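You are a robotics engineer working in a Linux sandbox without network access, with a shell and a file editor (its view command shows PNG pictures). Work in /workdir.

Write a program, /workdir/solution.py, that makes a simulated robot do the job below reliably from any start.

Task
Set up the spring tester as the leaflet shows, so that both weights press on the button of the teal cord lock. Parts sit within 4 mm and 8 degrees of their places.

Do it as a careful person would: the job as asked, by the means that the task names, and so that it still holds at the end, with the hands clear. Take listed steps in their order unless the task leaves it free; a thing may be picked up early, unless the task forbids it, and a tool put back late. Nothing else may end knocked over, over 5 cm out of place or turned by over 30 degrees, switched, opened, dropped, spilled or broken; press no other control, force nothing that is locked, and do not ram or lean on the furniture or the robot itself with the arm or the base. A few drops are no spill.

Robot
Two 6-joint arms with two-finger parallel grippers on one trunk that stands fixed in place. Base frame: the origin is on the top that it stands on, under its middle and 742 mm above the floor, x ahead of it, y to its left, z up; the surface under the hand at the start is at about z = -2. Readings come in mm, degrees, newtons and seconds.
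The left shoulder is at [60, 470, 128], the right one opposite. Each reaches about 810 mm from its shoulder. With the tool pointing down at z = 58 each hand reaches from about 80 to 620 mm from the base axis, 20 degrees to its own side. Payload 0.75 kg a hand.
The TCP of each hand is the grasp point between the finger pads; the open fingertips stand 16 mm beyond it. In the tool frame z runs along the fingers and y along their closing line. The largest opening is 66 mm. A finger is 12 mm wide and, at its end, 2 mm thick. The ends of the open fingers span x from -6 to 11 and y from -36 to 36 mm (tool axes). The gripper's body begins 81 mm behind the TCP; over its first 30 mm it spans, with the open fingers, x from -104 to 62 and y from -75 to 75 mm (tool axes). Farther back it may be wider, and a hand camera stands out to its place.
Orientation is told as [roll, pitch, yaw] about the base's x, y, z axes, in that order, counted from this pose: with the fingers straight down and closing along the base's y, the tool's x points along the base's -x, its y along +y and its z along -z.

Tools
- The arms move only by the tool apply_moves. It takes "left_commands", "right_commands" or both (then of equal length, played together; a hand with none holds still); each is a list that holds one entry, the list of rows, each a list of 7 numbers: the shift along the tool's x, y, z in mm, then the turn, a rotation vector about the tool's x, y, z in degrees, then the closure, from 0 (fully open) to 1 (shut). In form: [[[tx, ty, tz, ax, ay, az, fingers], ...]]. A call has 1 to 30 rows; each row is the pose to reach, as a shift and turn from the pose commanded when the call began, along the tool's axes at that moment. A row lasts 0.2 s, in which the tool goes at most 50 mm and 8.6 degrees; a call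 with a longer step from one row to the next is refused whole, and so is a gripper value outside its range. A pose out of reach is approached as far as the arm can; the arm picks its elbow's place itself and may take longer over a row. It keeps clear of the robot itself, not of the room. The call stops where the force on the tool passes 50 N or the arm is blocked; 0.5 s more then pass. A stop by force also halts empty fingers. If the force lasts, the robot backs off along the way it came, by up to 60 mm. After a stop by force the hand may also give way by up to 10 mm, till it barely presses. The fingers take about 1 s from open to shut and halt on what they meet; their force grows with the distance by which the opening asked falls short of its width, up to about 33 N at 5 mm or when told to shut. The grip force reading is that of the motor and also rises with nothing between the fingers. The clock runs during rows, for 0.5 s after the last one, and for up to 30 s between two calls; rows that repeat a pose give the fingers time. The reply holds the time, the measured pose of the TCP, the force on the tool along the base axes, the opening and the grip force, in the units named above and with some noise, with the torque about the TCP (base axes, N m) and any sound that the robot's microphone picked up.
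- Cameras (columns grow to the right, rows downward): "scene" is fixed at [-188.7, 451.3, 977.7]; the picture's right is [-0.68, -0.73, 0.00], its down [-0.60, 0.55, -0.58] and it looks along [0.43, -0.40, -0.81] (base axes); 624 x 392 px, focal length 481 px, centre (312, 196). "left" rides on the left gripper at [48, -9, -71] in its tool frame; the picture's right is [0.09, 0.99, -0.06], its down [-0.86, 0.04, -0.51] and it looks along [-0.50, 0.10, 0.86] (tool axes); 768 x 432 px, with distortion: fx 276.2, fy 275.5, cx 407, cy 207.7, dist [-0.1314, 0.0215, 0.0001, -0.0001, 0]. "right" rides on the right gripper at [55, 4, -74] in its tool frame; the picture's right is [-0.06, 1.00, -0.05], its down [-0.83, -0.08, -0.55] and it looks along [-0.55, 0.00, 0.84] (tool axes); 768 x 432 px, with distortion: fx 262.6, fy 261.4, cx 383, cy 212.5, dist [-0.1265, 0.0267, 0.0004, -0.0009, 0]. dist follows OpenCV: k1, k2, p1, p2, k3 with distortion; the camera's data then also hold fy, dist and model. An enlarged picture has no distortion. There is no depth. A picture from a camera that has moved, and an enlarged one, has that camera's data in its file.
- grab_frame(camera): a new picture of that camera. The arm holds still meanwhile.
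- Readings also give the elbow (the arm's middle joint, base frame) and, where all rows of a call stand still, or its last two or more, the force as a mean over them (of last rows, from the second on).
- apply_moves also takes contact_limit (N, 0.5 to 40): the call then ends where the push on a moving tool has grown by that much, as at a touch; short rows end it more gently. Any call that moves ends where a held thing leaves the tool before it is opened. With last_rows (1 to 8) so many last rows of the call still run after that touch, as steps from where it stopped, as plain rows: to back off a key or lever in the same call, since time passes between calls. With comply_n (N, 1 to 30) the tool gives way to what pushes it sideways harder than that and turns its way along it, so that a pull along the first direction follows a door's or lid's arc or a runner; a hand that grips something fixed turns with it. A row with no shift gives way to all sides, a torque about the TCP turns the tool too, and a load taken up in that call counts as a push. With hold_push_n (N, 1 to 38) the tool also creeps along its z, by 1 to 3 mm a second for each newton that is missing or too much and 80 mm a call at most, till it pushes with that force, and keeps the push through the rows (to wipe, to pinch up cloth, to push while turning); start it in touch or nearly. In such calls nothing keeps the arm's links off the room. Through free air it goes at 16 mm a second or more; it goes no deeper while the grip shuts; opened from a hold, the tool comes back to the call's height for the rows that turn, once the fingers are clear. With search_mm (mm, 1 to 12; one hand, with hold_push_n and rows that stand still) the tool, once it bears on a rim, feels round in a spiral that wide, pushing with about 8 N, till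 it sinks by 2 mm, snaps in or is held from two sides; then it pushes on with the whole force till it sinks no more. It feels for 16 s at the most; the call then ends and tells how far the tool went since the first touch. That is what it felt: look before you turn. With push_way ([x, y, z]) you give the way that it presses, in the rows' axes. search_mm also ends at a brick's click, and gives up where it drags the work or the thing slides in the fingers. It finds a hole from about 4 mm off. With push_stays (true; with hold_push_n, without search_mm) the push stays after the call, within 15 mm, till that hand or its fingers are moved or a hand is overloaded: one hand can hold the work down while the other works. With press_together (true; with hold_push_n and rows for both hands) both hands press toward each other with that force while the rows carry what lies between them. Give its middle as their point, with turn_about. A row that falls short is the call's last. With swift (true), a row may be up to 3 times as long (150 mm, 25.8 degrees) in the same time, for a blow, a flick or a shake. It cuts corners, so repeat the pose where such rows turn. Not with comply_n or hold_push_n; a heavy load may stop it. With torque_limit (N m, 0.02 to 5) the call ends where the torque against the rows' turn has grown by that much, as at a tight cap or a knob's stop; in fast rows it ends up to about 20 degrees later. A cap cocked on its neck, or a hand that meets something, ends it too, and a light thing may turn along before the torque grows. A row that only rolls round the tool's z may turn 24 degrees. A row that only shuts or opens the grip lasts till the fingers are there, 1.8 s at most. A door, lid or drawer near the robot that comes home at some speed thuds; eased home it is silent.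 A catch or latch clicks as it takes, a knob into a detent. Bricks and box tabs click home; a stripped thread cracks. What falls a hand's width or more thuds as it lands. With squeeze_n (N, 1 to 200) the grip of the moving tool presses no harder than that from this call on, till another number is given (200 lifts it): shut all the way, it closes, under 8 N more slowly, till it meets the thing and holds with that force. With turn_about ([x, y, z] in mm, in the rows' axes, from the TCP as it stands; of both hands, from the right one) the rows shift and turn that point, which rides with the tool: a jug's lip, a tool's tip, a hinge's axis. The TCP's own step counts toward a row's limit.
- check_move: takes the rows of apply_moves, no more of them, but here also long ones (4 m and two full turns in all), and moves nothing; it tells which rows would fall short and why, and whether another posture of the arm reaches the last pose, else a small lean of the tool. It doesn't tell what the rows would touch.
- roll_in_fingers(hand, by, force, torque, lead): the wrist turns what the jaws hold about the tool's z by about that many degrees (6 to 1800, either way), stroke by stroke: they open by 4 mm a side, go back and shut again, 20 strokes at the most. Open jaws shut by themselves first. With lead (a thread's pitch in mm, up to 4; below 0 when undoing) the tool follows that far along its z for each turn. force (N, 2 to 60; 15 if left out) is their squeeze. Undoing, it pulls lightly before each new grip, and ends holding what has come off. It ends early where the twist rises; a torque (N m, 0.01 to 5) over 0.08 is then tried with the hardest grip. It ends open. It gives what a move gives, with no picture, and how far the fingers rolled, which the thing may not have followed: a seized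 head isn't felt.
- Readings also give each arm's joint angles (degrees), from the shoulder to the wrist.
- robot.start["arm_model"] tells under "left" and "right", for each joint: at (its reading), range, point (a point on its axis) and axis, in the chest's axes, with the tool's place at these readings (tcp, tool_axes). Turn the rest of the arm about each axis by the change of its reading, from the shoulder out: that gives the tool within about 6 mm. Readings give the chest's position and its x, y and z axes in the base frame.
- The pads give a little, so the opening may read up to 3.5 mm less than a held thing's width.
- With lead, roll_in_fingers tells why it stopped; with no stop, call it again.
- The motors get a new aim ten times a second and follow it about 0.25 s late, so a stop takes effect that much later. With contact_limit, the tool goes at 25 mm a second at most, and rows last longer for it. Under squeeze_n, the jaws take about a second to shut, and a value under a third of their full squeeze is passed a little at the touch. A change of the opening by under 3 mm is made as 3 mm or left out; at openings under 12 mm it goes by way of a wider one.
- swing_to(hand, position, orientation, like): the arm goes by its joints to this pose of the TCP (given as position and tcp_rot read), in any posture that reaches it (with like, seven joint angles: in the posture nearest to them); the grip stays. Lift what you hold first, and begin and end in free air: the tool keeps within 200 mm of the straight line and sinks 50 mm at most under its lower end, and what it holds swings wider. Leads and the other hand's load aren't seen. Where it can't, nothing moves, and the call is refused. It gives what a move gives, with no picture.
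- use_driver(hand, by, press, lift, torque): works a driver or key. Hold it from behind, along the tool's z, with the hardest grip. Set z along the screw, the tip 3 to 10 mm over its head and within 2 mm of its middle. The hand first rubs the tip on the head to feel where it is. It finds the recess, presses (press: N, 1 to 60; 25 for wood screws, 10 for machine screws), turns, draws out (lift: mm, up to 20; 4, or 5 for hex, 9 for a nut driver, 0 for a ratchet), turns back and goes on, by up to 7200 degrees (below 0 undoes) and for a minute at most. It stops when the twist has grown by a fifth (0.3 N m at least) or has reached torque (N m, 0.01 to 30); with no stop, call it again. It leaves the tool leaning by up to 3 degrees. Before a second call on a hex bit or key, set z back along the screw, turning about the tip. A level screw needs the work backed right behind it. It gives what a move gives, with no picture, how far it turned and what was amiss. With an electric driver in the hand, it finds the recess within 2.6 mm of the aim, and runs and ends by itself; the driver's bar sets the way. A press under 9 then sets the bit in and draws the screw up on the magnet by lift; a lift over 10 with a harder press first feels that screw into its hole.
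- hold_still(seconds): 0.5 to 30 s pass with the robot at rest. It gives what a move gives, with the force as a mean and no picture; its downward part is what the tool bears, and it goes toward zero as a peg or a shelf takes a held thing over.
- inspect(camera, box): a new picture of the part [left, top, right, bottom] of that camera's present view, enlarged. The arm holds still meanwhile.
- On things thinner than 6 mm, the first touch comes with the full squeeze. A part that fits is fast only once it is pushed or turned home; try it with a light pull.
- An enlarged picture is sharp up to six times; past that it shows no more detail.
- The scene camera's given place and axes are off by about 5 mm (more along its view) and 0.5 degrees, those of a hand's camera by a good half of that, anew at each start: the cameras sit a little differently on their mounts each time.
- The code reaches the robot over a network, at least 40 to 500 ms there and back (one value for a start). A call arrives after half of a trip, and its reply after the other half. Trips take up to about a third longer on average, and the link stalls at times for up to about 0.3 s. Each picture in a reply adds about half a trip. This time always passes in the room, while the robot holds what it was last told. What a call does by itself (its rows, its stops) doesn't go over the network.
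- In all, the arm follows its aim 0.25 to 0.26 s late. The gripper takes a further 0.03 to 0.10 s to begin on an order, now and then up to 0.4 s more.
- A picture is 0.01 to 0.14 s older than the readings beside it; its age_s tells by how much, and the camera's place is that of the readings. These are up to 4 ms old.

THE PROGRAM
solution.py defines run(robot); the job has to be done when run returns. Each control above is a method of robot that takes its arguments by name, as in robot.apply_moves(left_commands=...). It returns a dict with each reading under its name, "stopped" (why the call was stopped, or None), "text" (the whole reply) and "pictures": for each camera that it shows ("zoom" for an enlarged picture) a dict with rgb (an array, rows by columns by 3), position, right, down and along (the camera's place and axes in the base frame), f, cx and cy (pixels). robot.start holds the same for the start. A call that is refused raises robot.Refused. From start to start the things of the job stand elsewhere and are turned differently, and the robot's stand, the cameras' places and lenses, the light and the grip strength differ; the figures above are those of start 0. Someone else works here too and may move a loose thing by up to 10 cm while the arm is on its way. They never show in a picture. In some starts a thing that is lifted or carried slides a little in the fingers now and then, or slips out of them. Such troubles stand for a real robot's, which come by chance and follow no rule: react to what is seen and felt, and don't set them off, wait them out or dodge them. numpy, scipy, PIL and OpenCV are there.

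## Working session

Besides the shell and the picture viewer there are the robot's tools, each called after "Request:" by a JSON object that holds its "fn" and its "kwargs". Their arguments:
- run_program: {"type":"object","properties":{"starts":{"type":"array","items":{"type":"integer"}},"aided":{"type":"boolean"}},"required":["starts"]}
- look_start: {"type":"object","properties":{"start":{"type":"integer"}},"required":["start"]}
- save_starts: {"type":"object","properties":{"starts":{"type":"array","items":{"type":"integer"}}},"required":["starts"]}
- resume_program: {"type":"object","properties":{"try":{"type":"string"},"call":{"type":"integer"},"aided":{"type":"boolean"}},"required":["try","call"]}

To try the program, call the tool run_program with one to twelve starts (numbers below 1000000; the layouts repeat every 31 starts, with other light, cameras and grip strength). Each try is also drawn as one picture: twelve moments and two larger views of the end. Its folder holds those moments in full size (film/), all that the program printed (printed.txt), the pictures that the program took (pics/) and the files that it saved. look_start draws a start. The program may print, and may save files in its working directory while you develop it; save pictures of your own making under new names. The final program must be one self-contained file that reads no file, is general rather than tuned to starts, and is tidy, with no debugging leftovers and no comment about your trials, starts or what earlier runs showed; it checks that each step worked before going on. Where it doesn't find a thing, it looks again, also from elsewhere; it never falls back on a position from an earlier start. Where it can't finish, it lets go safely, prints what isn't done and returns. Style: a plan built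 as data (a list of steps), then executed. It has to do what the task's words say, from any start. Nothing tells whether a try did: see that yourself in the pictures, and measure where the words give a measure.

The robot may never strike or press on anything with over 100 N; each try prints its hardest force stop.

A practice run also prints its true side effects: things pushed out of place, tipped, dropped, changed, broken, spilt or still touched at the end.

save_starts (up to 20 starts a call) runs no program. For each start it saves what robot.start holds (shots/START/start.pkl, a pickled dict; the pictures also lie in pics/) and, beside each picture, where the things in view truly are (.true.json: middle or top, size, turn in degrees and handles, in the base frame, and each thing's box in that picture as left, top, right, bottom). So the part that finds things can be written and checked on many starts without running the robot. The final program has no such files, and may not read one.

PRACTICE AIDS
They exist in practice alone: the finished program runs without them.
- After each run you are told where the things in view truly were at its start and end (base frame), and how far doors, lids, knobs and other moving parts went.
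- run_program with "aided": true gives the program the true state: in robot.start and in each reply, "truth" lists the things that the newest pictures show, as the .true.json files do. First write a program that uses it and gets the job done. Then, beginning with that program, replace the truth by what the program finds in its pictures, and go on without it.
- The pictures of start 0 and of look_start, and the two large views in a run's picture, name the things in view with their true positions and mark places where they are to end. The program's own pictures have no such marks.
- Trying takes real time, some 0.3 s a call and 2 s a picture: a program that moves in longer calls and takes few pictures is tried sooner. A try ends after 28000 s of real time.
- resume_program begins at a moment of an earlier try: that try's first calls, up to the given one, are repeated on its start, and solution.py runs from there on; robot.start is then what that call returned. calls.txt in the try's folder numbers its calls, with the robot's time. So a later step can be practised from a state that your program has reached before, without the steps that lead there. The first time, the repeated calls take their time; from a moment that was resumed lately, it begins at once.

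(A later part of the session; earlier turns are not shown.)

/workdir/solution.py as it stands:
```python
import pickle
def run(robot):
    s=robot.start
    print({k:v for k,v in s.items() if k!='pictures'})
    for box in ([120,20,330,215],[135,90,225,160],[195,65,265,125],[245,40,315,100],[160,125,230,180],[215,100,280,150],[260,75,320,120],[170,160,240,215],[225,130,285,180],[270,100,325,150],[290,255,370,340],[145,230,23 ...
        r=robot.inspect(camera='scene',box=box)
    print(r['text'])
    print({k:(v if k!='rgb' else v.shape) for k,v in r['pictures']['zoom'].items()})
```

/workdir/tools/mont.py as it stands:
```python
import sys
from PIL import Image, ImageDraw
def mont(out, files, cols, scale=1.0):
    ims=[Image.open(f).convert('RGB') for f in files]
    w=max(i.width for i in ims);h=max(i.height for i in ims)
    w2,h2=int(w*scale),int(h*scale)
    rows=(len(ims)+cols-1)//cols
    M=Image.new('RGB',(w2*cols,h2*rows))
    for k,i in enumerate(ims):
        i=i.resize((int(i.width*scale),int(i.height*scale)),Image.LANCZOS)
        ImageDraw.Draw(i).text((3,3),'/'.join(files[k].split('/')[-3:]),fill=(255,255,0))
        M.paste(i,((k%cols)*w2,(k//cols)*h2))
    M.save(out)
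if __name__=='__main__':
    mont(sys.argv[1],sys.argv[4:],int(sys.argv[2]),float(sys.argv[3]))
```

View /workdir/v/a.png

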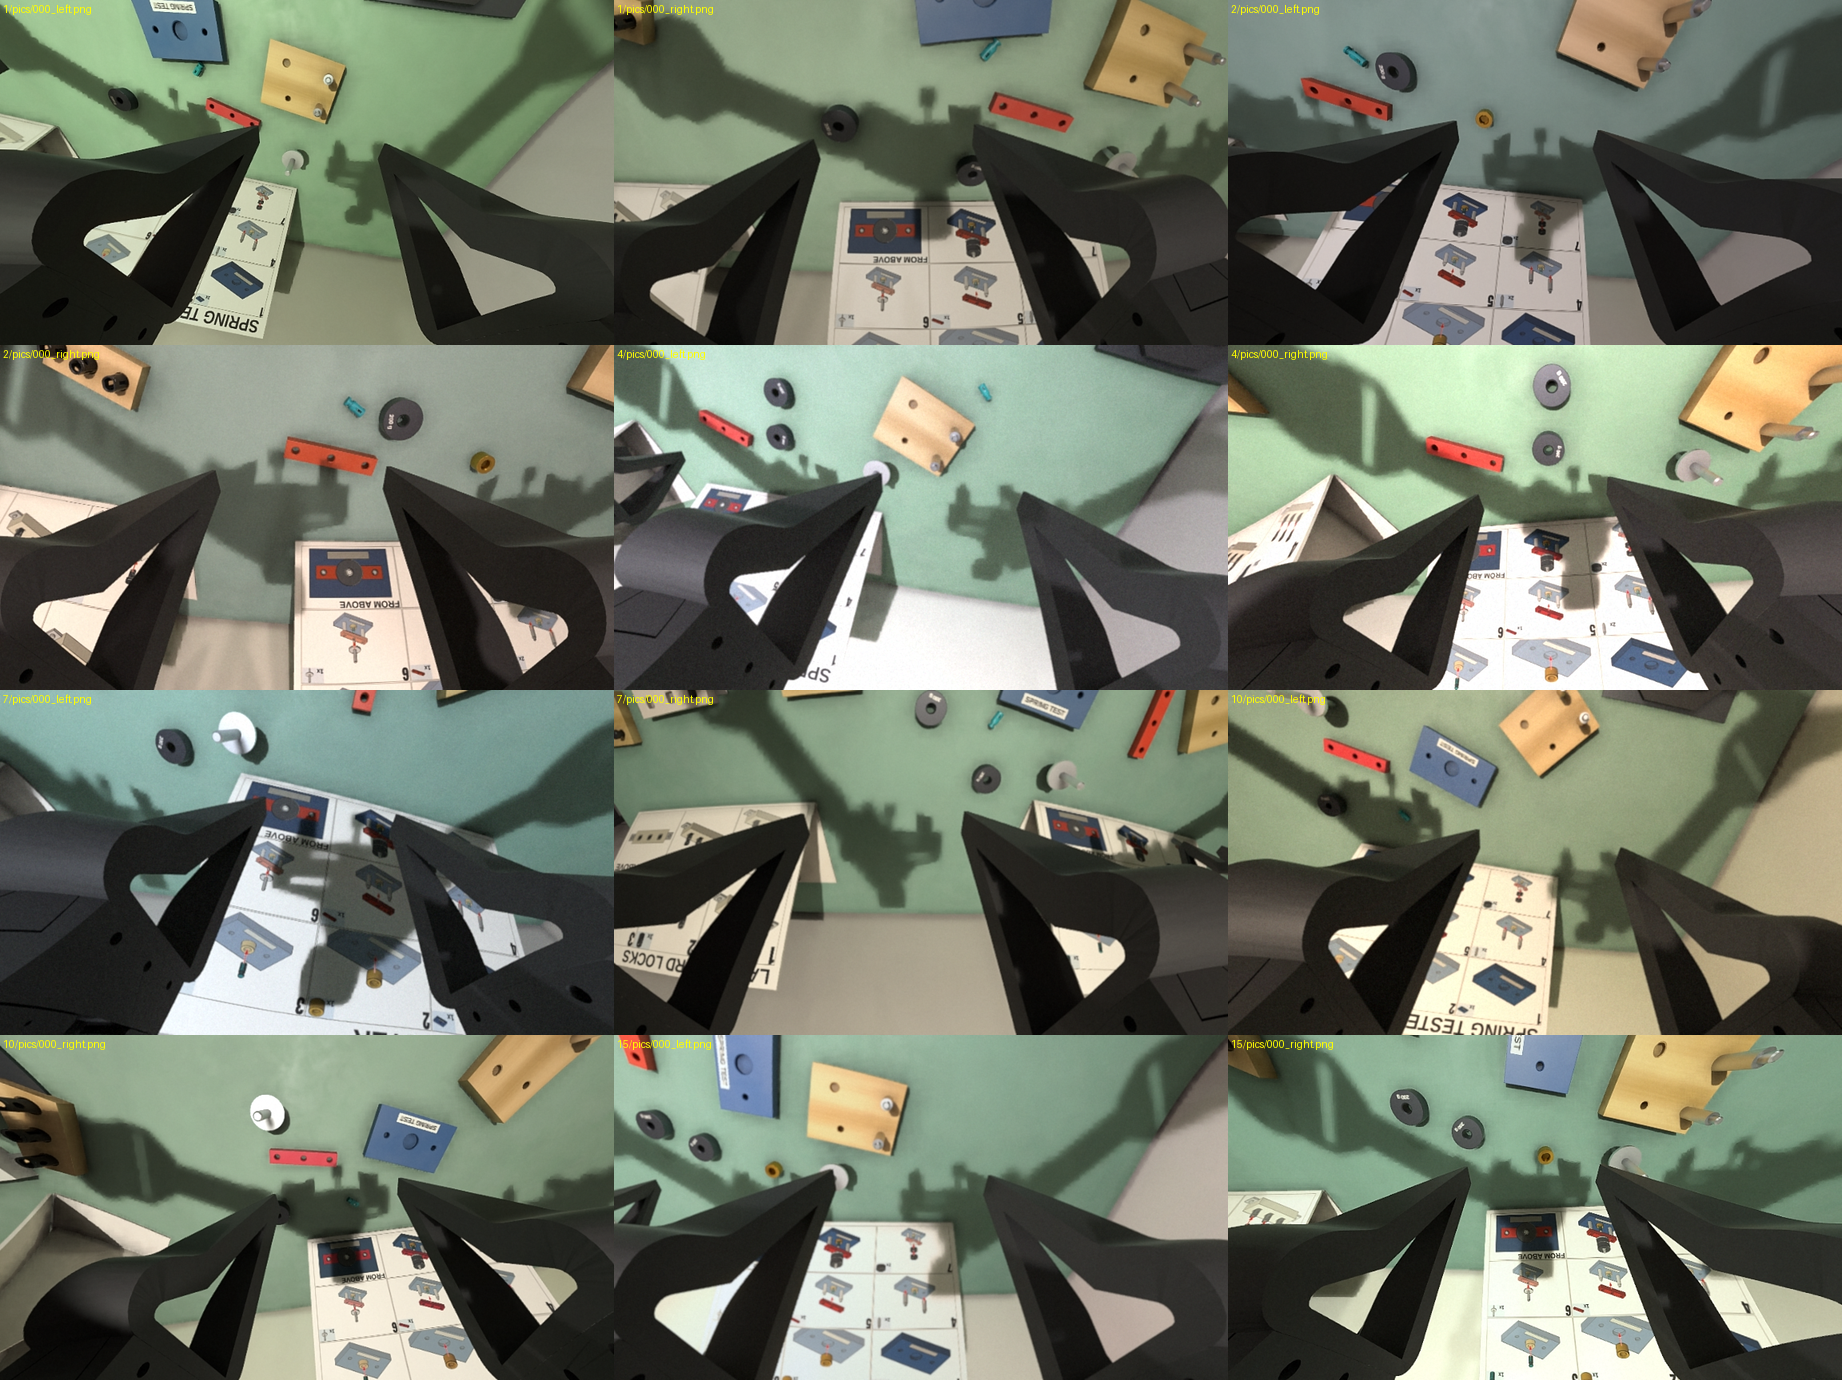

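```bash
cd /workdir; mkdir -p dev; cat > dev/kin.py <<'E'
import numpy as np, pickle, time
from scipy.spatial.transform import Rotation as Ro
np.set_printoptions(suppress=True,precision=2,linewidth=200)
DOWN=np.diag([-1.,1.,-1.])
J6=[0,1,3,4,5,6]
def rot(v): return Ro.from_rotvec(np.asarray(v,float),degrees=True).as_matrix()
def rv(R): return Ro.from_matrix(R).as_rotvec(degrees=True)
def TT(R,p):
    T=np.eye(4);T[:3,:3]=R;T[:3,3]=p;return T
def inv(T): return TT(T[:3,:3].T,-T[:3,:3].T@T[:3,3])
def readT(r,h): return TT(Ro.from_euler('xyz',r[h+'_tcp_rot'],degrees=True).as_matrix()@DOWN,r[h+'_position'])
class Kin:
    def __init__(s,start,h):
        m=start['arm_model'][h]; c=np.array(start['chest position'])
        s.at=np.array(m['at'])[J6]; s.pt=np.array(m['point'])[J6]+c; s.ax=np.array(m['axis'])[J6]
        s.ax/=np.linalg.norm(s.ax,axis=1)[:,None]
        s.T0=TT(Ro.from_matrix(np.array(m['tool_axes']).T).as_matrix(),np.array(m['tcp'])+c)
    def fk(s,q,full=False):
        T=np.eye(4);P=[];A=[]
        for i in range(6):
            P.append(T[:3,:3]@s.pt[i]+T[:3,3]);A.append(T[:3,:3]@s.ax[i])
            R=rot(s.ax[i]*(q[i]-s.at[i])); T=T@TT(R,s.pt[i]-R@s.pt[i])
        T=T@s.T0
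        return (T,np.array(P),np.array(A)) if full else T
    def ik(s,T,q):
        q=np.array(q,float)
        for _ in range(30):
            F,P,A=s.fk(q,True)
            e=np.r_[T[:3,3]-F[:3,3],np.radians(rv(T[:3,:3]@F[:3,:3].T))*200]
            if np.abs(e).max()<1e-4:break
            J=np.c_[np.cross(A,F[:3,3]-P),A*200].T
            q+=np.degrees(np.linalg.solve(J.T@J+np.eye(6),J.T@e))
        return q
LOG=[]
class Arm:
    def __init__(s,robot,h):
        s.r=robot;s.h=h;s.k=Kin(robot.start,h);s.last=robot.start;s.cmd=readT(robot.start,h);s.g=0.
    @property
    def T(s): return readT(s.last,s.h)
    @property
    def q(s): return np.array(s.last[s.h+'_joint angles'])[J6]
    def go(s,T,step=30,ang=6,hold=1,g=None,**kw):
        if g is not None:s.g=g
        D=inv(s.cmd)@T;d=D[:3,3];w=rv(D[:3,:3])
        n=int(max(1,np.ceil(np.linalg.norm(d)/step),np.ceil(np.linalg.norm(w)/ang)))
        rows=[[*(d*k/n),*(w*k/n),s.g] for k in range(1,n+1)]
        rows+=[rows[-1]]*hold
        s.last=s.r.apply_moves(**{s.h+'_commands':[[[float(x) for x in r] for r in rows]]},**kw);s.cmd=T.copy()
        LOG.append(dict(kind='move',h=s.h,cmd=T.copy(),r={k:v for k,v in s.last.items() if k!='pictures'}))
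        if s.last['stopped']:print('STOP',s.last['stopped'])
        return s.last
    def pic(s,box=None,cam=None):
        cam=cam or s.h
        r=s.r.grab_frame(camera=cam) if box is None else s.r.inspect(camera=cam,box=[int(b) for b in box])
        p=dict(r['pictures'][cam if box is None else 'zoom'])
        LOG.append(dict(kind='pic',h=s.h,cam=cam,box=box,pic=p,q=s.q,T=s.T,r={k:v for k,v in r.items() if k!='pictures'}))
        return p
def pose(p,yaw=0,tilt=0,roll=0):
    return TT(rot([0,0,yaw])@rot([0,-tilt,0])@DOWN@rot([0,0,roll]),p)
def save(robot):
    pickle.dump(dict(start=dict(robot.start),log=LOG),open('log.pkl','wb'))
E
cat dev/kin.py > solution.py; cat >> solution.py <<'E'
def run(robot):
    import os
    print(os.getcwd())
    L=Arm(robot,'left');R=Arm(robot,'right')
    t=time.time()
    r=R.go(pose([250,-300,250],20));print(r['text'],list(r['pictures']),list(r),time.time()-t)
    def rep(tag):
        qc=L.k.ik(L.cmd,L.q)
        print(tag,'t',L.last['time_s'],'dp',L.T[:3,3]-L.cmd[:3,3],'dr',rv(L.T[:3,:3]@L.cmd[:3,:3].T),'dq',L.q-qc,'F',L.last['left_ft_force'],'fk',L.k.fk(L.q)[:3,3]-L.T[:3,3])
    p=np.array([232,100,150.])
    L.go(pose(p,-60));rep('a')
    L.go(pose(p,-60),hold=5);rep('hold')
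    t=time.time();r=robot.grab_frame(camera='left');print(r['text'],list(r),time.time()-t)
    for ax in range(3):
        for d in [1,1,1,1,1,1,1,1,-1,-1,-1,-1,-1,-1,-1,-1,-1,-1,-1,-1,4]:
            p[ax]+=d;L.go(pose(p,-60));rep('%d %+d'%(ax,d))
    print(time.time()-t)
    save(robot)
E
```

```text
(no output)
```

Request:
{"fn": "run_program", "kwargs": {"starts": [1]}}

```text
start 1: the program ran to its end; ended at 75 s after 67 calls; force stops 0; side effects: none; picture: runs/003_start1/film.png
truly, at the start (base frame, mm): tester base middle [232.0, 82.0, 4.0], turned -88.0 degrees; brass nest middle [156.0, 240.0, 3.0], turned -152.0 degrees; cord lock middle [289.0, 91.0, 1.0], turned -42.0 degrees; tester post middle [275.0, 329.0, 37.0], turned -178.0 degrees; tester post middle [324.0, 320.0, 37.0], turned 37.0 degrees; guide bridge middle [362.0, 151.0, 2.0], turned -108.0 degrees; push rod middle [429.0, 281.0, 41.0], turned 118.0 degrees; ring weight middle [357.0, -87.0, 4.0], turned 7.0 degrees; ring weight middle [446.0, 79.0, 4.0], turned -110.0 degrees; teal lock button middle [280.0, 98.0, 1.0], slid to -0.0 (shut 0.0, open 4.0); tester rack middle [291.0, 283.0, 6.0], turned -101.0 degrees; leaflet middle [607.0, 73.0, 128.0], turned -94.0 degrees; large lock barrel middle [189.0, -300.0, 21.0], turned -94.0 degrees; large lock barrel middle [171.0, -334.0, 21.0], turned -154.0 degrees; barrel rack middle [171.0, -334.0, 4.0], turned -119.0 degrees; large lock barrel middle [153.0, -367.0, 21.0], turned -109.0 degrees
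truly, at the end (base frame, mm): tester base middle [232.0, 82.0, 4.0], turned -88.0 degrees; brass nest middle [156.0, 240.0, 3.0], turned -152.0 degrees; cord lock middle [289.0, 91.0, 1.0], turned -42.0 degrees; tester post middle [275.0, 329.0, 37.0], turned -178.0 degrees; tester post middle [324.0, 320.0, 37.0], turned 37.0 degrees; guide bridge middle [362.0, 151.0, 2.0], turned -108.0 degrees; push rod middle [429.0, 281.0, 41.0], turned 118.0 degrees; ring weight middle [357.0, -87.0, 4.0], turned 7.0 degrees; ring weight middle [446.0, 79.0, 4.0], turned -110.0 degrees; teal lock button middle [280.0, 98.0, 1.0], slid to -0.0 (shut 0.0, open 4.0); tester rack middle [291.0, 283.0, 6.0], turned -101.0 degrees; large lock barrel middle [189.0, -300.0, 21.0], turned -94.0 degrees; large lock barrel middle [171.0, -334.0, 21.0], turned -154.0 degrees; large lock barrel middle [153.0, -367.0, 21.0], turned -109.0 degrees; barrel rack middle [171.0, -334.0, 4.0], turned -119.0 degrees; leaflet middle [607.0, 73.0, 128.0], turned -94.0 degrees
truly, parts that move: teal lock button slides from 0 (shut) to 4 (open) mm: -0 at the start, -0 to -0 on the way, -0 at the end
.38  0.24 -0.2 ]
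2 +1 t 56.8 dp [ 1.9  0.8 -5.9] dr [ 0.77 -0.13  0.1 ] dq [-0.06  0.66  0.27 -0.41 -0.19  0.18] F [2.7, -1.6, -0.6] fk [-0.38  0.24 -0.2 ]
2 +1 t 57.8 dp [ 1.3  1.9 -6.8] dr [1.12 0.07 0.1 ] dq [-0.06  0.7   0.41 -0.41 -0.07  0.18] F [-0.3, 0.8, -2.4] fk [-0.22  0.09 -0.28]
2 +1 t 58.9 dp [ 1.1  2.4 -7.7] dr [1.29 0.17 0.09] dq [-0.06  0.74  0.56 -0.41 -0.05  0.18] F [-0.9, 3.4, -4.1] fk [-0.32  0.22 -0.37]
2 +1 t 60.0 dp [ 1.1  2.4 -8.7] dr [1.29 0.17 0.09] dq [-0.06  0.77  0.7  -0.41 -0.23  0.18] F [-1.5, 3.0, -4.5] fk [-0.32  0.22 -0.37]
2 +1 t 61.0 dp [ 0.8  1.9 -8.6] dr [1.2  0.12 0.1 ] dq [-0.06  0.81  0.55 -0.41 -0.21  0.18] F [-0.4, 2.0, -3.4] fk [0.27 0.11 0.06]
2 -1 t 62.1 dp [ 0.8  2.  -7.6] dr [1.2  0.12 0.1 ] dq [-0.06  0.77  0.4  -0.41 -0.03  0.18] F [-0.2, 1.0, -1.7] fk [0.27 0.01 0.06]
2 -1 t 63.1 dp [ 1.1  1.5 -6.6] dr [1.12 0.07 0.1 ] dq [-0.06  0.74  0.26 -0.41  0.05  0.18] F [-0.1, -0.2, -1.1] fk [0.12 0.19 0.05]
2 -1 t 64.2 dp [ 1.7  1.2 -5.6] dr [1.03 0.02 0.1 ] dq [-0.06  0.7   0.11 -0.41  0.03  0.18] F [0.9, -0.4, -0.6] fk [-0.19 -0.14  0.04]
2 -1 t 65.2 dp [ 1.9  0.7 -4.6] dr [ 0.86 -0.08  0.1 ] dq [-0.06  0.66 -0.03 -0.41  0.01  0.18] F [2.5, -3.1, -0.3] fk [-0.1  -0.27  0.03]
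2 -1 t 66.3 dp [ 2.1  0.  -3.5] dr [ 0.68 -0.18  0.1 ] dq [-0.06  0.63 -0.17 -0.41  0.09  0.18] F [3.0, -5.5, 1.8] fk [-0.15  0.11 -0.07]
2 -1 t 67.4 dp [ 2.4 -0.5 -2.5] dr [ 0.51 -0.28  0.1 ] dq [-0.06  0.59 -0.32 -0.41  0.07  0.18] F [3.2, -6.0, 1.4] fk [-0.16 -0.02 -0.08]
2 -1 t 68.4 dp [ 2.2 -0.3 -2.4] dr [ 0.46 -0.2   0.1 ] dq [-0.06  0.55 -0.26 -0.41  0.05  0.18] F [3.4, -6.1, 2.8] fk [-0.05 -0.03 -0.2 ]
2 -1 t 69.5 dp [ 2.4 -0.6 -1.4] dr [ 0.37 -0.25  0.1 ] dq [-0.06  0.51 -0.4  -0.41  0.13  0.18] F [1.8, -3.5, 2.3] fk [-0.1  -0.04 -0.2 ]
2 -1 t 70.6 dp [ 2.4 -0.7 -1.8] dr [ 0.29 -0.3   0.1 ] dq [-0.06  0.47 -0.34 -0.41  0.01  0.18] F [2.6, -4.4, 2.4] fk [-0.05 -0.06  0.17]
2 -1 t 71.6 dp [ 2.6 -0.6 -1.5] dr [ 0.29 -0.3   0.1 ] dq [-0.06  0.43 -0.28 -0.41 -0.01  0.18] F [3.0, -4.4, 2.8] fk [-0.34  0.04 -0.15]
2 -1 t 72.7 dp [ 2.6 -0.6 -0.9] dr [ 0.2  -0.35  0.1 ] dq [-0.06  0.39 -0.32 -0.41  0.07  0.18] F [2.1, -4.8, 3.2] fk [-0.39  0.14 -0.26]
2 -1 t 73.7 dp [ 2.1  0.  -1.2] dr [ 0.37 -0.25  0.1 ] dq [-0.06  0.35 -0.26 -0.41  0.05  0.18] F [2.8, -5.1, 1.2] fk [ 0.01 -0.25  0.02]
2 +4 t 74.8 dp [ 1.2  1.4 -5.2] dr [ 0.77 -0.13  0.1 ] dq [-0.06  0.51  0.3  -0.41 -0.17  0.18] F [0.9, -0.9, -1.4] fk [ 0.18 -0.07  0.03]
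29.40546941757202
```

```bash
cd /workdir; cat runs/002*/printed.txt; ls runs/002* runs/002*/pics
```

```text
cat: 'runs/002*/printed.txt': No such file or directory
ls: cannot access 'runs/002*': No such file or directory
ls: cannot access 'runs/002*/pics': No such file or directory
```

```bash
cd /workdir; cut -c1-600 runs/003*/printed.txt | sed 's/ fk .*//' | head -75; ls runs/003* runs/003*/pics
```

```text
/workdir/runs/003_start1
time_s: 3.0
left_position: [297.1, 332.3, 270.1]
left_tcp_rot: [0.6, 1.2, -0.1]
left_ft_force: [-1.8, 0.5, -2.6]
left_moment: [-0.05, -0.11, -0.01]
left_gripper_width: 66.0
left_finger_force: 0.1
left_joint angles: [30.1, -14.7, 0.0, 97.7, 0.1, 98.4, 29.9]
left_elbow: [44.0, 479.1, 432.9]
right_position: [250.4, -300.5, 250.1]
right_tcp_rot: [0.7, -0.3, 20.1]
right_ft_force: [3.9, 5.3, 3.9]
right_moment: [0.02, -0.09, -0.1]
right_gripper_width: 66.0
right_finger_force: 0.2
right_joint angles: [41.2, -19.9, 0.0, 106.2, 0.5, 93.2, 21.1]
right_elbow: [25.0, -499.9, 430.1]
right joints allow a turn about the tool's z of: [150.0, -190.0]
chest position: [-0.1, 0.1, 127.9]
chest axes: [[1.0, 0.0, 0.0], [0.0, 1.0, 0.0], [0.0, 0.0, 1.0]] [] ['stopped', 'text', 'time_s', 'left_position', 'left_tcp_rot', 'left_ft_force', 'left_moment', 'left_gripper_width', 'left_finger_force', 'left_joint angles', 'left_elbow', 'right_position', 'right_tcp_rot', 'right_ft_force', 'right_moment', 'right_gripper_width', 'right_finger_force', 'right_joint angles', 'right_elbow', "right joints allow a turn about the tool's z of", 'chest position', 'chest axes', 'pictures'] 1.3513851165771484
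a t 5.9 dp [-0.1  3.8 -1. ] dr [ 0.68 -0.18  0.8 ] dq [-0.06 -0.29  0.6  -0.41  0.23  0.78] F [-2.8, 8.2, -2.0]
hold t 7.7 dp [-0.1  3.8 -1. ] dr [ 0.68 -0.18  0.8 ] dq [-0.06 -0.29  0.6  -0.41  0.23  0.78] F [-4.5, 6.6, -2.7]
taken ['stopped', 'text', 'taken', 'pictures'] 0.7190225124359131
0 +1 t 9.0 dp [-0.8  2.9 -0.7] dr [ 0.6  -0.23  0.5 ] dq [ 0.17 -0.27  0.51 -0.41  0.2   0.61] F [-3.8, 6.5, -1.8]
0 +1 t 10.1 dp [-1.8  2.9 -1.1] dr [ 0.68 -0.18  0.5 ] dq [ 0.19 -0.25  0.62 -0.41  0.17  0.73] F [-4.3, 7.3, -2.3]
0 +1 t 11.2 dp [-2.6  2.4 -0.8] dr [ 0.6  -0.23  0.3 ] dq [ 0.32 -0.33  0.63 -0.41  0.14  0.76] F [-3.5, 8.9, -2.7]
0 +1 t 12.2 dp [-3.2  1.8 -1.5] dr [ 0.68 -0.18  0.2 ] dq [ 0.45 -0.21  0.64 -0.41  0.11  0.79] F [-4.6, 7.1, -2.3]
0 +1 t 13.3 dp [-2.8  2.6 -1.5] dr [ 0.68 -0.18  0.2 ] dq [ 0.37 -0.29  0.66 -0.41  0.07  0.61] F [-4.6, 7.2, -3.0]
0 +1 t 14.3 dp [-2.3  3.2 -1.2] dr [ 0.6  -0.23  0.2 ] dq [ 0.3  -0.37  0.77 -0.41  0.04  0.54] F [-4.8, 8.7, -2.4]
0 +1 t 15.4 dp [-2.9  2.5 -1.9] dr [ 0.68 -0.18  0.1 ] dq [ 0.42 -0.25  0.78 -0.41  0.01  0.66] F [-3.8, 8.0, -1.2]
0 +1 t 16.5 dp [-2.5  2.3 -1.9] dr [ 0.6  -0.23  0.2 ] dq [ 0.35 -0.23  0.7  -0.41 -0.02  0.59] F [-5.0, 8.2, -3.6]
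0 -1 t 17.5 dp [-1.4  2.  -1.9] dr [ 0.6  -0.23  0.2 ] dq [ 0.22 -0.15  0.58 -0.41  0.01  0.46] F [-3.1, 5.5, -0.8]
0 -1 t 18.6 dp [-0.3  1.9 -1.9] dr [ 0.6  -0.23  0.2 ] dq [ 0.1  -0.07  0.47 -0.41 -0.06  0.34] F [-3.1, 5.1, 0.2]
0 -1 t 19.6 dp [ 0.7  1.8 -1.9] dr [ 0.51 -0.28  0.2 ] dq [-0.03  0.01  0.36 -0.41 -0.03  0.21] F [-1.7, 4.6, -0.6]
0 -1 t 20.7 dp [ 1.7  1.8 -1.9] dr [ 0.51 -0.28  0.2 ] dq [-0.15  0.09  0.24 -0.41  0.01  0.09] F [-0.9, 3.5, -0.3]
0 -1 t 21.8 dp [ 2.6  1.7 -1.9] dr [ 0.46 -0.2   0.2 ] dq [-0.28  0.17  0.13 -0.41  0.04 -0.04] F [0.2, 2.3, 1.0]
0 -1 t 22.8 dp [ 3.   1.5 -1.8] dr [ 0.46 -0.2   0.1 ] dq [-0.21  0.25  0.02 -0.41  0.07 -0.07] F [0.4, 2.5, 1.3]
0 -1 t 23.9 dp [ 2.5  0.5 -1.8] dr [ 0.37 -0.25  0.1 ] dq [-0.13  0.33 -0.09 -0.41  0.    0.01] F [2.4, -1.5, 1.4]
0 -1 t 24.9 dp [ 3.4  0.3 -1.8] dr [ 0.37 -0.25  0.1 ] dq [-0.26  0.41 -0.2  -0.41  0.03 -0.02] F [1.2, -3.6, 1.9]
0 -1 t 26.0 dp [ 3.4 -0.2 -1.9] dr [ 0.37 -0.25  0.1 ] dq [-0.19  0.49 -0.31 -0.41  0.06  0.05] F [2.2, -3.2, 2.5]
0 -1 t 27.1 dp [ 3.4 -0.8 -2.2] dr [ 0.37 -0.25  0.2 ] dq [-0.21  0.57 -0.42 -0.41  0.09  0.02] F [4.4, -5.1, 1.9]
0 -1 t 28.1 dp [ 3.6 -0.8 -2.4] dr [ 0.46 -0.2   0.2 ] dq [-0.14  0.64 -0.42 -0.41  0.12  0.1 ] F [3.9, -6.3, 1.9]
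0 -1 t 29.2 dp [ 3.5 -0.5 -3.5] dr [ 0.6  -0.23  0.2 ] dq [-0.17  0.72 -0.43 -0.41  0.15  0.07] F [4.2, -7.0, 1.1]
0 +4 t 30.2 dp [-0.7 -0.5 -3.4] dr [ 0.6  -0.23  0.2 ] dq [ 0.34  0.41  0.1  -0.41 -0.07  0.58] F [1.3, -5.0, 1.4]
1 +1 t 31.3 dp [-0.7 -1.4 -3.5] dr [ 0.6  -0.23  0.2 ] dq [ 0.4   0.58 -0.13 -0.41 -0.    0.64] F [2.7, -8.6, 1.4]
1 +1 t 32.4 dp [-0.9 -1.6 -4.6] dr [ 0.77 -0.13  0.2 ] dq [ 0.46  0.75 -0.17 -0.41 -0.04  0.7 ] F [3.4, -8.7, 0.9]
1 +1 t 33.4 dp [-0.5 -1.3 -5.3] dr [ 0.86 -0.08  0.2 ] dq [ 0.32  0.92 -0.2  -0.41  0.03  0.66] F [3.6, -10.1, 0.5]
1 +1 t 34.5 dp [-0.8 -1.4 -5.4] dr [ 0.86 -0.08  0.2 ] dq [ 0.38  0.88 -0.23 -0.41 -0.01  0.72] F [4.2, -9.7, 1.1]
1 +1 t 35.5 dp [-0.1 -1.7 -5.3] dr [ 0.86 -0.08  0.2 ] dq [ 0.34  0.95 -0.26 -0.41  0.05  0.58] F [4.0, -9.8, 1.3]
1 +1 t 36.6 dp [-0.2 -1.8 -4.5] dr [ 0.77 -0.13  0.2 ] dq [ 0.4   0.82 -0.29 -0.41  0.02  0.64] F [3.1, -9.3, 1.8]
1 +1 t 37.7 dp [-0.5 -2.4 -4.6] dr [ 0.77 -0.13  0.2 ] dq [ 0.46  0.99 -0.42 -0.41  0.08  0.7 ] F [4.4, -9.4, 0.9]
1 +1 t 38.7 dp [ 0.1 -1.8 -4.6] dr [ 0.86 -0.08  0.2 ] dq [ 0.32  0.95 -0.35 -0.41  0.14  0.56] F [4.5, -8.9, 1.7]
1 -1 t 39.8 dp [ 0.  -0.7 -4.6] dr [ 0.86 -0.08  0.2 ] dq [ 0.26  0.79 -0.12 -0.41  0.08  0.5 ] F [4.0, -9.8, 1.2]
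1 -1 t 40.9 dp [ 0.1  0.3 -4.6] dr [ 0.86 -0.08  0.2 ] dq [ 0.2   0.62  0.11 -0.41  0.02  0.44] F [0.2, -3.1, -1.4]
1 -1 t 41.9 dp [ 0.1  1.3 -4.6] dr [ 0.86 -0.08  0.2 ] dq [ 0.14  0.45  0.34 -0.41 -0.05  0.38] F [-0.5, -0.2, -2.4]
1 -1 t 43.0 dp [ 0.1  2.3 -4.6] dr [ 0.86 -0.08  0.2 ] dq [ 0.08  0.28  0.57 -0.41 -0.11  0.32] F [-1.1, 2.9, -3.4]
1 -1 t 44.0 dp [ 0.4  3.1 -4.2] dr [ 0.86 -0.08  0.2 ] dq [ 0.02  0.12  0.7  -0.41 -0.07  0.26] F [-2.5, 6.0, -2.5]
1 -1 t 45.1 dp [ 0.9  2.6 -2.4] dr [ 0.6  -0.23  0.2 ] dq [-0.04 -0.05  0.53 -0.41 -0.14  0.2 ] F [-2.9, 7.6, -2.7]
1 -1 t 46.2 dp [ 0.9  3.6 -2.4] dr [ 0.6  -0.23  0.2 ] dq [-0.1  -0.22  0.77 -0.41 -0.2   0.14] F [-3.9, 8.3, -1.7]
1 -1 t 47.2 dp [ 1.5  3.5 -1.7] dr [ 0.46 -0.2   0.2 ] dq [-0.16 -0.19  0.7  -0.41 -0.17  0.08] F [-4.0, 7.7, -2.8]
1 -1 t 48.3 dp [ 1.5  3.5 -1.5] dr [ 0.46 -0.2   0.1 ] dq [-0.22 -0.26  0.64 -0.41 -0.03  0.02] F [-3.0, 7.8, -3.9]
1 -1 t 49.3 dp [ 1.6  3.9 -1.1] dr [ 0.51 -0.28  0.1 ] dq [-0.28 -0.23  0.57 -0.41 -0.   -0.04] F [-3.2, 8.6, -2.2]
1 -1 t 50.4 dp [ 1.7  3.9 -1.8] dr [ 0.6  -0.23  0.1 ] dq [-0.24 -0.2   0.61 -0.41 -0.07  0.  ] F [-2.5, 8.1, -2.5]
1 -1 t 51.5 dp [ 2.1  4.  -2.1] dr [ 0.6  -0.23  0.1 ] dq [-0.29 -0.17  0.65 -0.41 -0.04 -0.06] F [-3.2, 8.6, -3.3]
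1 +4 t 52.5 dp [ 2.1 -0.1 -2.1] dr [ 0.6  -0.23  0.1 ] dq [-0.06  0.51 -0.3  -0.41  0.23  0.18] F [2.2, -3.7, 0.8]
2 +1 t 53.6 dp [ 2.1 -0.1 -3.1] dr [ 0.6  -0.23  0.1 ] dq [-0.06  0.55 -0.16 -0.41  0.05  0.18] F [2.1, -2.0, 0.2]
2 +1 t 54.6 dp [ 1.9  0.4 -4.1] dr [ 0.68 -0.18  0.1 ] dq [-0.06  0.59 -0.02 -0.41 -0.03  0.18] F [0.1, -1.3, -1.8]
2 +1 t 55.7 dp [ 1.9  0.8 -4.9] dr [ 0.77 -0.13  0.1 ] dq [-0.06  0.63  0.13 -0.41 -0.01  0.18] F [1.7, -1.7, -0.6]
2 +1 t 56.8 dp [ 1.9  0.8 -5.9] dr [ 0.77 -0.13  0.1 ] dq [-0.06  0.66  0.27 -0.41 -0.19  0.18] F [2.7, -1.6, -0.6]
2 +1 t 57.8 dp [ 1.3  1.9 -6.8] dr [1.12 0.07 0.1 ] dq [-0.06  0.7   0.41 -0.41 -0.07  0.18] F [-0.3, 0.8, -2.4]
2 +1 t 58.9 dp [ 1.1  2.4 -7.7] dr [1.29 0.17 0.09] dq [-0.06  0.74  0.56 -0.41 -0.05  0.18] F [-0.9, 3.4, -4.1]
2 +1 t 60.0 dp [ 1.1  2.4 -8.7] dr [1.29 0.17 0.09] dq [-0.06  0.77  0.7  -0.41 -0.23  0.18] F [-1.5, 3.0, -4.5]
2 +1 t 61.0 dp [ 0.8  1.9 -8.6] dr [1.2  0.12 0.1 ] dq [-0.06  0.81  0.55 -0.41 -0.21  0.18] F [-0.4, 2.0, -3.4]
2 -1 t 62.1 dp [ 0.8  2.  -7.6] dr [1.2  0.12 0.1 ] dq [-0.06  0.77  0.4  -0.41 -0.03  0.18] F [-0.2, 1.0, -1.7]
runs/003_start1:
calls.txt
film
film.png
log.pkl
pics
printed.txt
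solution.py

runs/003_start1/pics:
000_left.json
000_left.png
000_right.json
000_right.png
000_scene.json
000_scene.png
005_left.json
005_left.png
```

```bash
cd /workdir; cat >> dev/kin.py <<'E'
def proj(p,X):
    X=np.atleast_2d(X)-p['position'];z=X@p['along'];x=X@p['right']/z;y=X@p['down']/z
    if p.get('dist') is not None:
        k1,k2,p1,p2,k3=p['dist'];r=x*x+y*y;g=1+k1*r+k2*r*r+k3*r**3
        x,y=x*g+2*p1*x*y+p2*(r+2*x*x),y*g+p1*(r+2*y*y)+2*p2*x*y
    return np.c_[p['cx']+p['f']*x,p['cy']+p.get('fy',p['f'])*y]
def zbox(uv,k,W=768,H=432):
    w,h=W/k,H/k
    l=min(max(uv[0]-w/2,0),W-w);t=min(max(uv[1]-h/2,0),H-h)
    return [l,t,l+w,t+h]
E
cat dev/kin.py > solution.py; cat >> solution.py <<'E'
def run(robot):
    L=Arm(robot,'left');R=Arm(robot,'right')
    R.go(pose([250,-300,250],20))
    def at(x,y,z,tilt=0,roll=0):
        yaw=np.degrees(np.arctan2(y-470,x-60))
        L.go(pose([x,y,z],yaw,tilt,roll))
    for (x,y,z,zt,k,tilt) in [(232,82,80,13,1.5,0),(232,82,80,13,1.5,25),(289,91,50,1,3.5,0),(289,91,60,1,3.5,25),(362,151,60,9,2,20),(156,240,50,5,3,20),(275,329,110,40,2.2,25),(429,281,130,50,2,25)]:
        p=L.cmd[:3,3].copy()
        if np.hypot(p[0]-x,p[1]-y)>70: 
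            T=L.cmd.copy();T[2,3]=170;L.go(T);at(x,y,170,tilt)
        at(x,y,z,tilt)
        p=L.pic()
        L.pic(zbox(proj(p,[x,y,zt])[0],k))
    save(robot)
E
```

```text
(no output)
```

Request:
{"fn": "run_program", "kwargs": {"starts": [1], "aided": true}}

```text
start 1: the program ran to its end; ended at 40 s after 35 calls; force stops 0; side effects: none; picture: runs/004_start1/film.png
truly, at the start (base frame, mm): tester base middle [232.0, 82.0, 4.0], turned -88.0 degrees; brass nest middle [156.0, 240.0, 3.0], turned -152.0 degrees; cord lock middle [289.0, 91.0, 1.0], turned -42.0 degrees; tester post middle [275.0, 329.0, 37.0], turned -178.0 degrees; tester post middle [324.0, 320.0, 37.0], turned 37.0 degrees; guide bridge middle [362.0, 151.0, 2.0], turned -108.0 degrees; push rod middle [429.0, 281.0, 41.0], turned 118.0 degrees; ring weight middle [357.0, -87.0, 4.0], turned 7.0 degrees; ring weight middle [446.0, 79.0, 4.0], turned -110.0 degrees; teal lock button middle [280.0, 98.0, 1.0], slid to -0.0 (shut 0.0, open 4.0); tester rack middle [291.0, 283.0, 6.0], turned -101.0 degrees; leaflet middle [607.0, 73.0, 128.0], turned -94.0 degrees; large lock barrel middle [189.0, -300.0, 21.0], turned -94.0 degrees; large lock barrel middle [171.0, -334.0, 21.0], turned -154.0 degrees; barrel rack middle [171.0, -334.0, 4.0], turned -119.0 degrees; large lock barrel middle [153.0, -367.0, 21.0], turned -109.0 degrees
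truly, at the end (base frame, mm): tester base middle [232.0, 82.0, 4.0], turned -88.0 degrees; brass nest middle [156.0, 240.0, 3.0], turned -152.0 degrees; cord lock middle [289.0, 91.0, 1.0], turned -42.0 degrees; tester post middle [275.0, 329.0, 37.0], turned -178.0 degrees; tester post middle [324.0, 320.0, 37.0], turned 37.0 degrees; guide bridge middle [362.0, 151.0, 2.0], turned -108.0 degrees; push rod middle [429.0, 281.0, 41.0], turned 118.0 degrees; ring weight middle [357.0, -87.0, 4.0], turned 7.0 degrees; ring weight middle [446.0, 79.0, 4.0], turned -110.0 degrees; tester rack middle [291.0, 283.0, 6.0], turned -101.0 degrees; large lock barrel middle [189.0, -300.0, 21.0], turned -94.0 degrees; large lock barrel middle [171.0, -334.0, 21.0], turned -154.0 degrees; large lock barrel middle [153.0, -367.0, 21.0], turned -109.0 degrees; barrel rack middle [171.0, -334.0, 4.0], turned -119.0 degrees; teal lock button middle [280.0, 98.0, 1.0], slid to -0.0 (shut 0.0, open 4.0); leaflet middle [607.0, 73.0, 128.0], turned -94.0 degrees
truly, parts that move: teal lock button slides from 0 (shut) to 4 (open) mm: -0 at the start, -0 to -0 on the way, -0 at the end
```

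```bash
cd /workdir; d=$(ls -d runs/* | tail -1); echo $d; python3 tools/mont.py v/a.png 2 1 $d/pics/*zoom.png; python3 tools/mont.py v/b.png 3 0.6 $d/pics/*left.png; cat $d/pics/*zoom.json | head -c 700
```

```text
runs/004_start1
{"position": [205.9, 123.0, 151.7], "right": [0.8509, 0.5239, -0.0371], "down": [0.4323, -0.6586, 0.6159], "along": [0.2983, -0.5403, -0.7868], "f": 311.2, "cx": 367.3, "cy": 327.5, "age_s": 0.044}{"position": [194.6, 145.9, 118.3], "right": [0.8683, 0.4888, -0.0838], "down": [0.294, -0.3715, 0.8806], "along": [0.3994, -0.7894, -0.4663], "f": 311.3, "cx": 353.4, "cy": 327.3, "age_s": 0.028}{"position": [254.7, 130.3, 117.6], "right": [0.7914, 0.6102, -0.0376], "down": [0.5018, -0.6132, 0.61], "along": [0.3491, -0.5017, -0.7915], "f": 746.3, "cx": 335.8, "cy": 404.1, "age_s": 0.047}{"position": [244.0, 148.9, 97.9], "right": [0.8006, 0.5934, -0.0832], "down": [0.3401, -0.3357, 0.8784], "along
```

View /workdir/v/a.png

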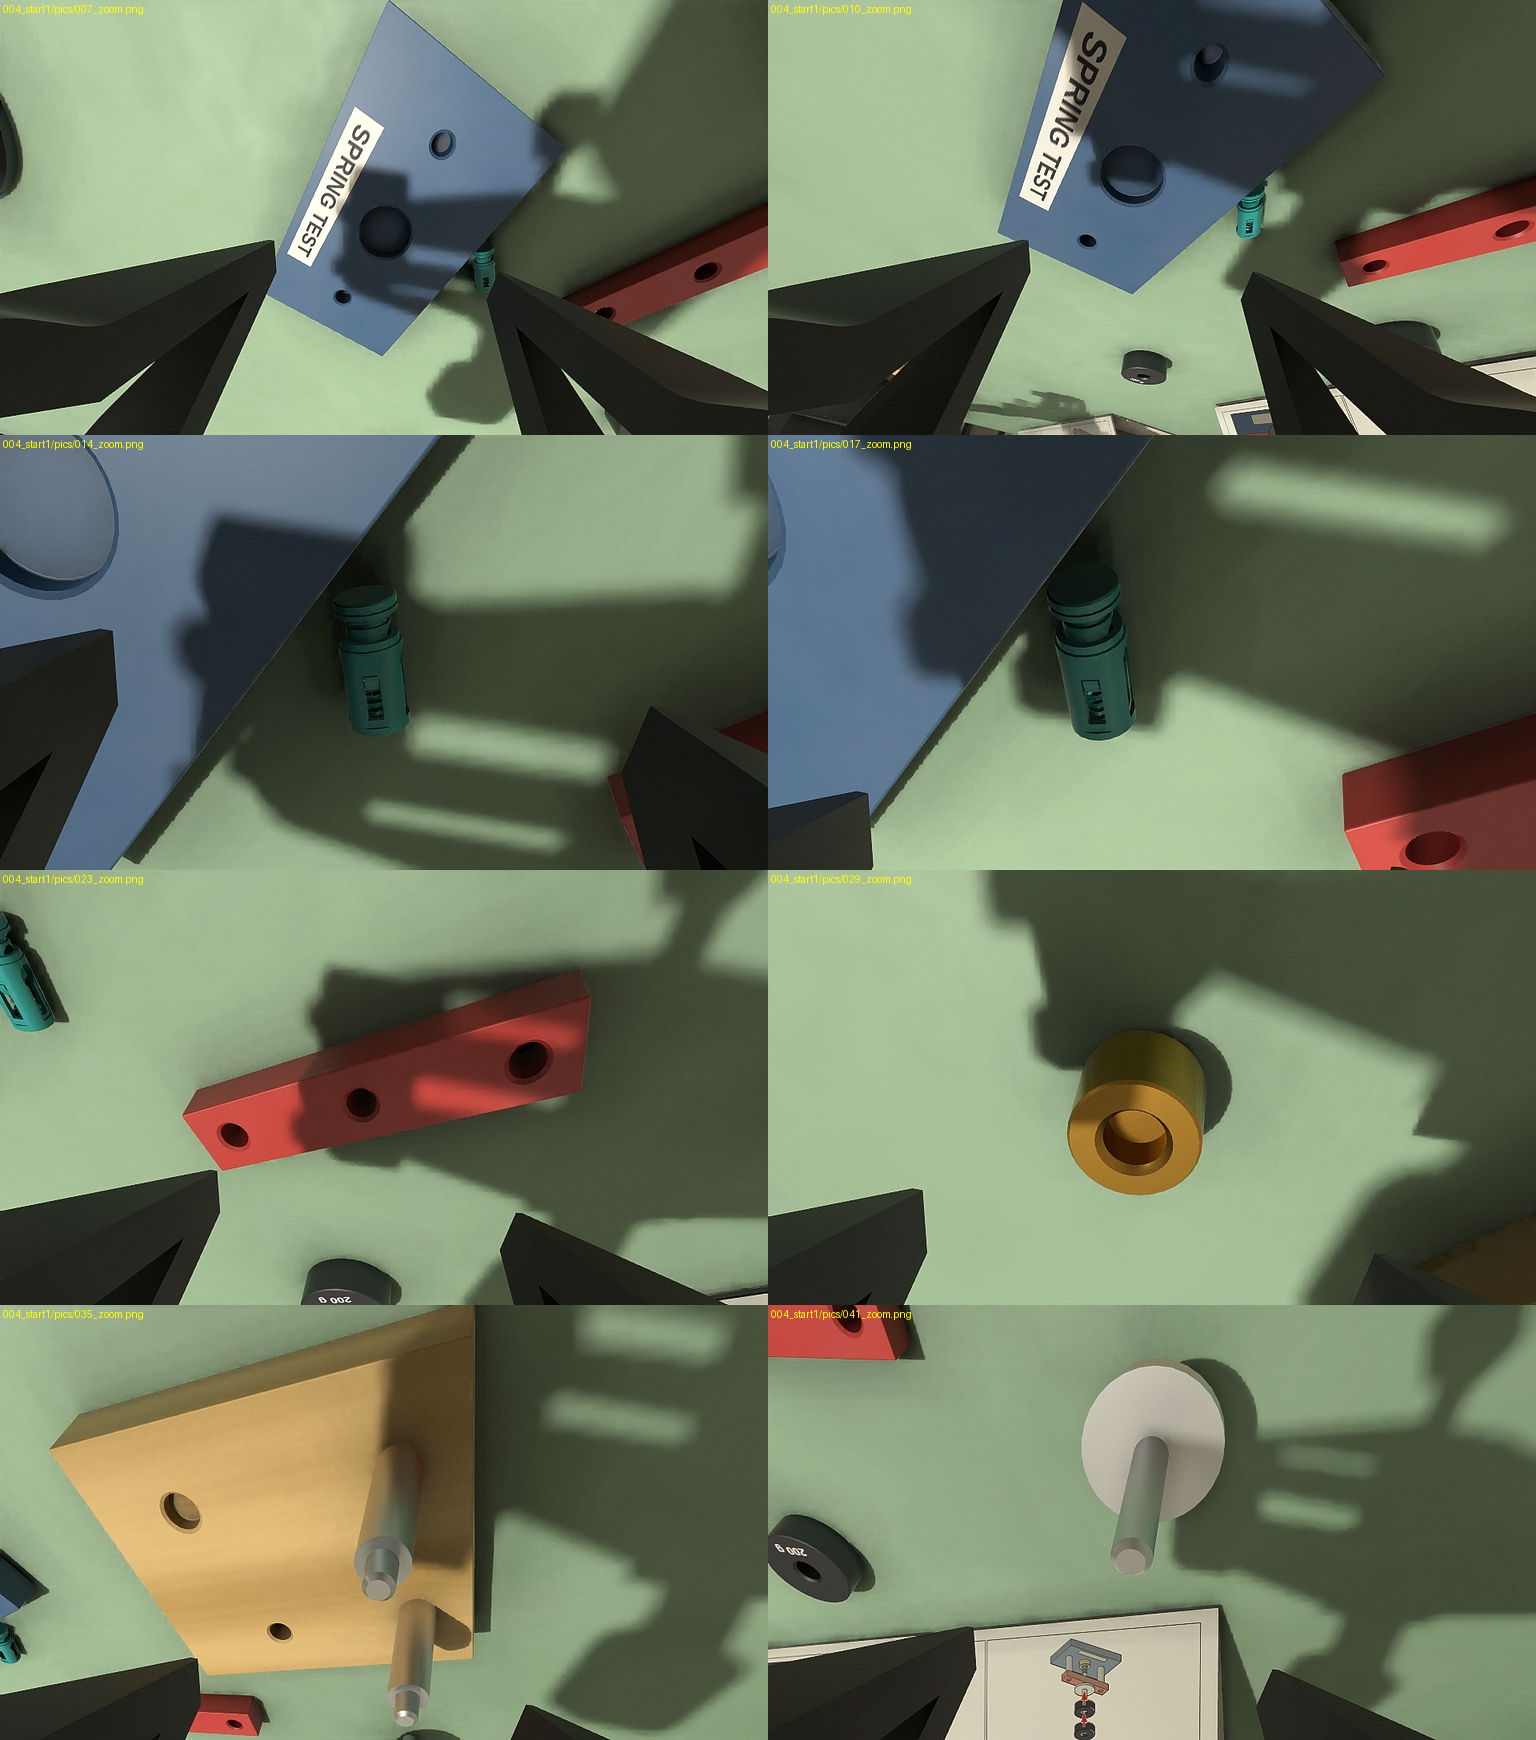

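```bash
cd /workdir; cat dev/kin.py > solution.py; cat >> solution.py <<'E'
def run(robot):
    A={h:Arm(robot,h) for h in('left','right')}
    tr=robot.start['truth']
    b=np.array([t for t in tr if t['name']=='tester base'][0]['centre'])+[0,0,9]
    rng=np.random.default_rng(int(abs(b[0])))
    sg={'left':1,'right':-1}
    park=lambda h:A[h].go(pose([270,400*sg[h],270],0))
    for h in A:
        T=A[h].cmd.copy();T[2,3]=280;T[0,3]=min(T[0,3],300);A[h].go(T);park(h)
    for h,a in A.items():
        n=0
        def at(p,tilt,roll,side):
            yaw=np.degrees(np.arctan2(p[1]-470*sg[h],p[0]-60))
            return TT(rot([0,0,yaw])@rot([side,-tilt,0])@DOWN@rot([0,0,roll]),p)
        a.go(at(b*[1,1,0]+[0,50*sg[h],230],15,0,0))
        a.pic([0,0,768,432])
        for _ in range(400):
            T=at(b+[rng.uniform(-60,60),rng.uniform(-80,80),rng.uniform(110,190)],rng.uniform(-25,35),rng.uniform(-130,130),rng.uniform(-25,25))
            c=T@[50,0,-70,1];d=T[:3,:3].T@(b-c[:3]);d/=np.linalg.norm(d)
            if d@[-.1,0,1]<0.93:continue
            q=a.k.ik(T,a.q)
            if np.abs(a.k.fk(q)-T).max()>.1 or q[2]<15 or q[4]>120 or abs(q[5])>160:continue
            w=(T@[0,0,-150,1])[:3]
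            if np.hypot(w[0]+0,w[1])<200 or w[0]>330:continue
            a.go(T,ang=8.5) if np.linalg.norm(rv(T[:3,:3].T@a.cmd[:3,:3]))<150 and abs(q[5]-a.q[5])<150 else None
            if np.abs(a.cmd-T).max()>1e-6:continue
            a.pic([0,0,768,432]) if n==0 else None
            p=dict(robot.start['pictures'][h]);M=a.T@inv(readT(robot.start,h))
            uv=proj(p,(inv(M)@np.r_[b,1])[:3])[0]
            a.pic(zbox(uv,1.7))
            n+=1
            if n==16:break
        a.go(at(b*[1,1,0]+[0,50*sg[h],230],15,0,0))
        park(h)
    save(robot)
E
```

```text
(no output)
```

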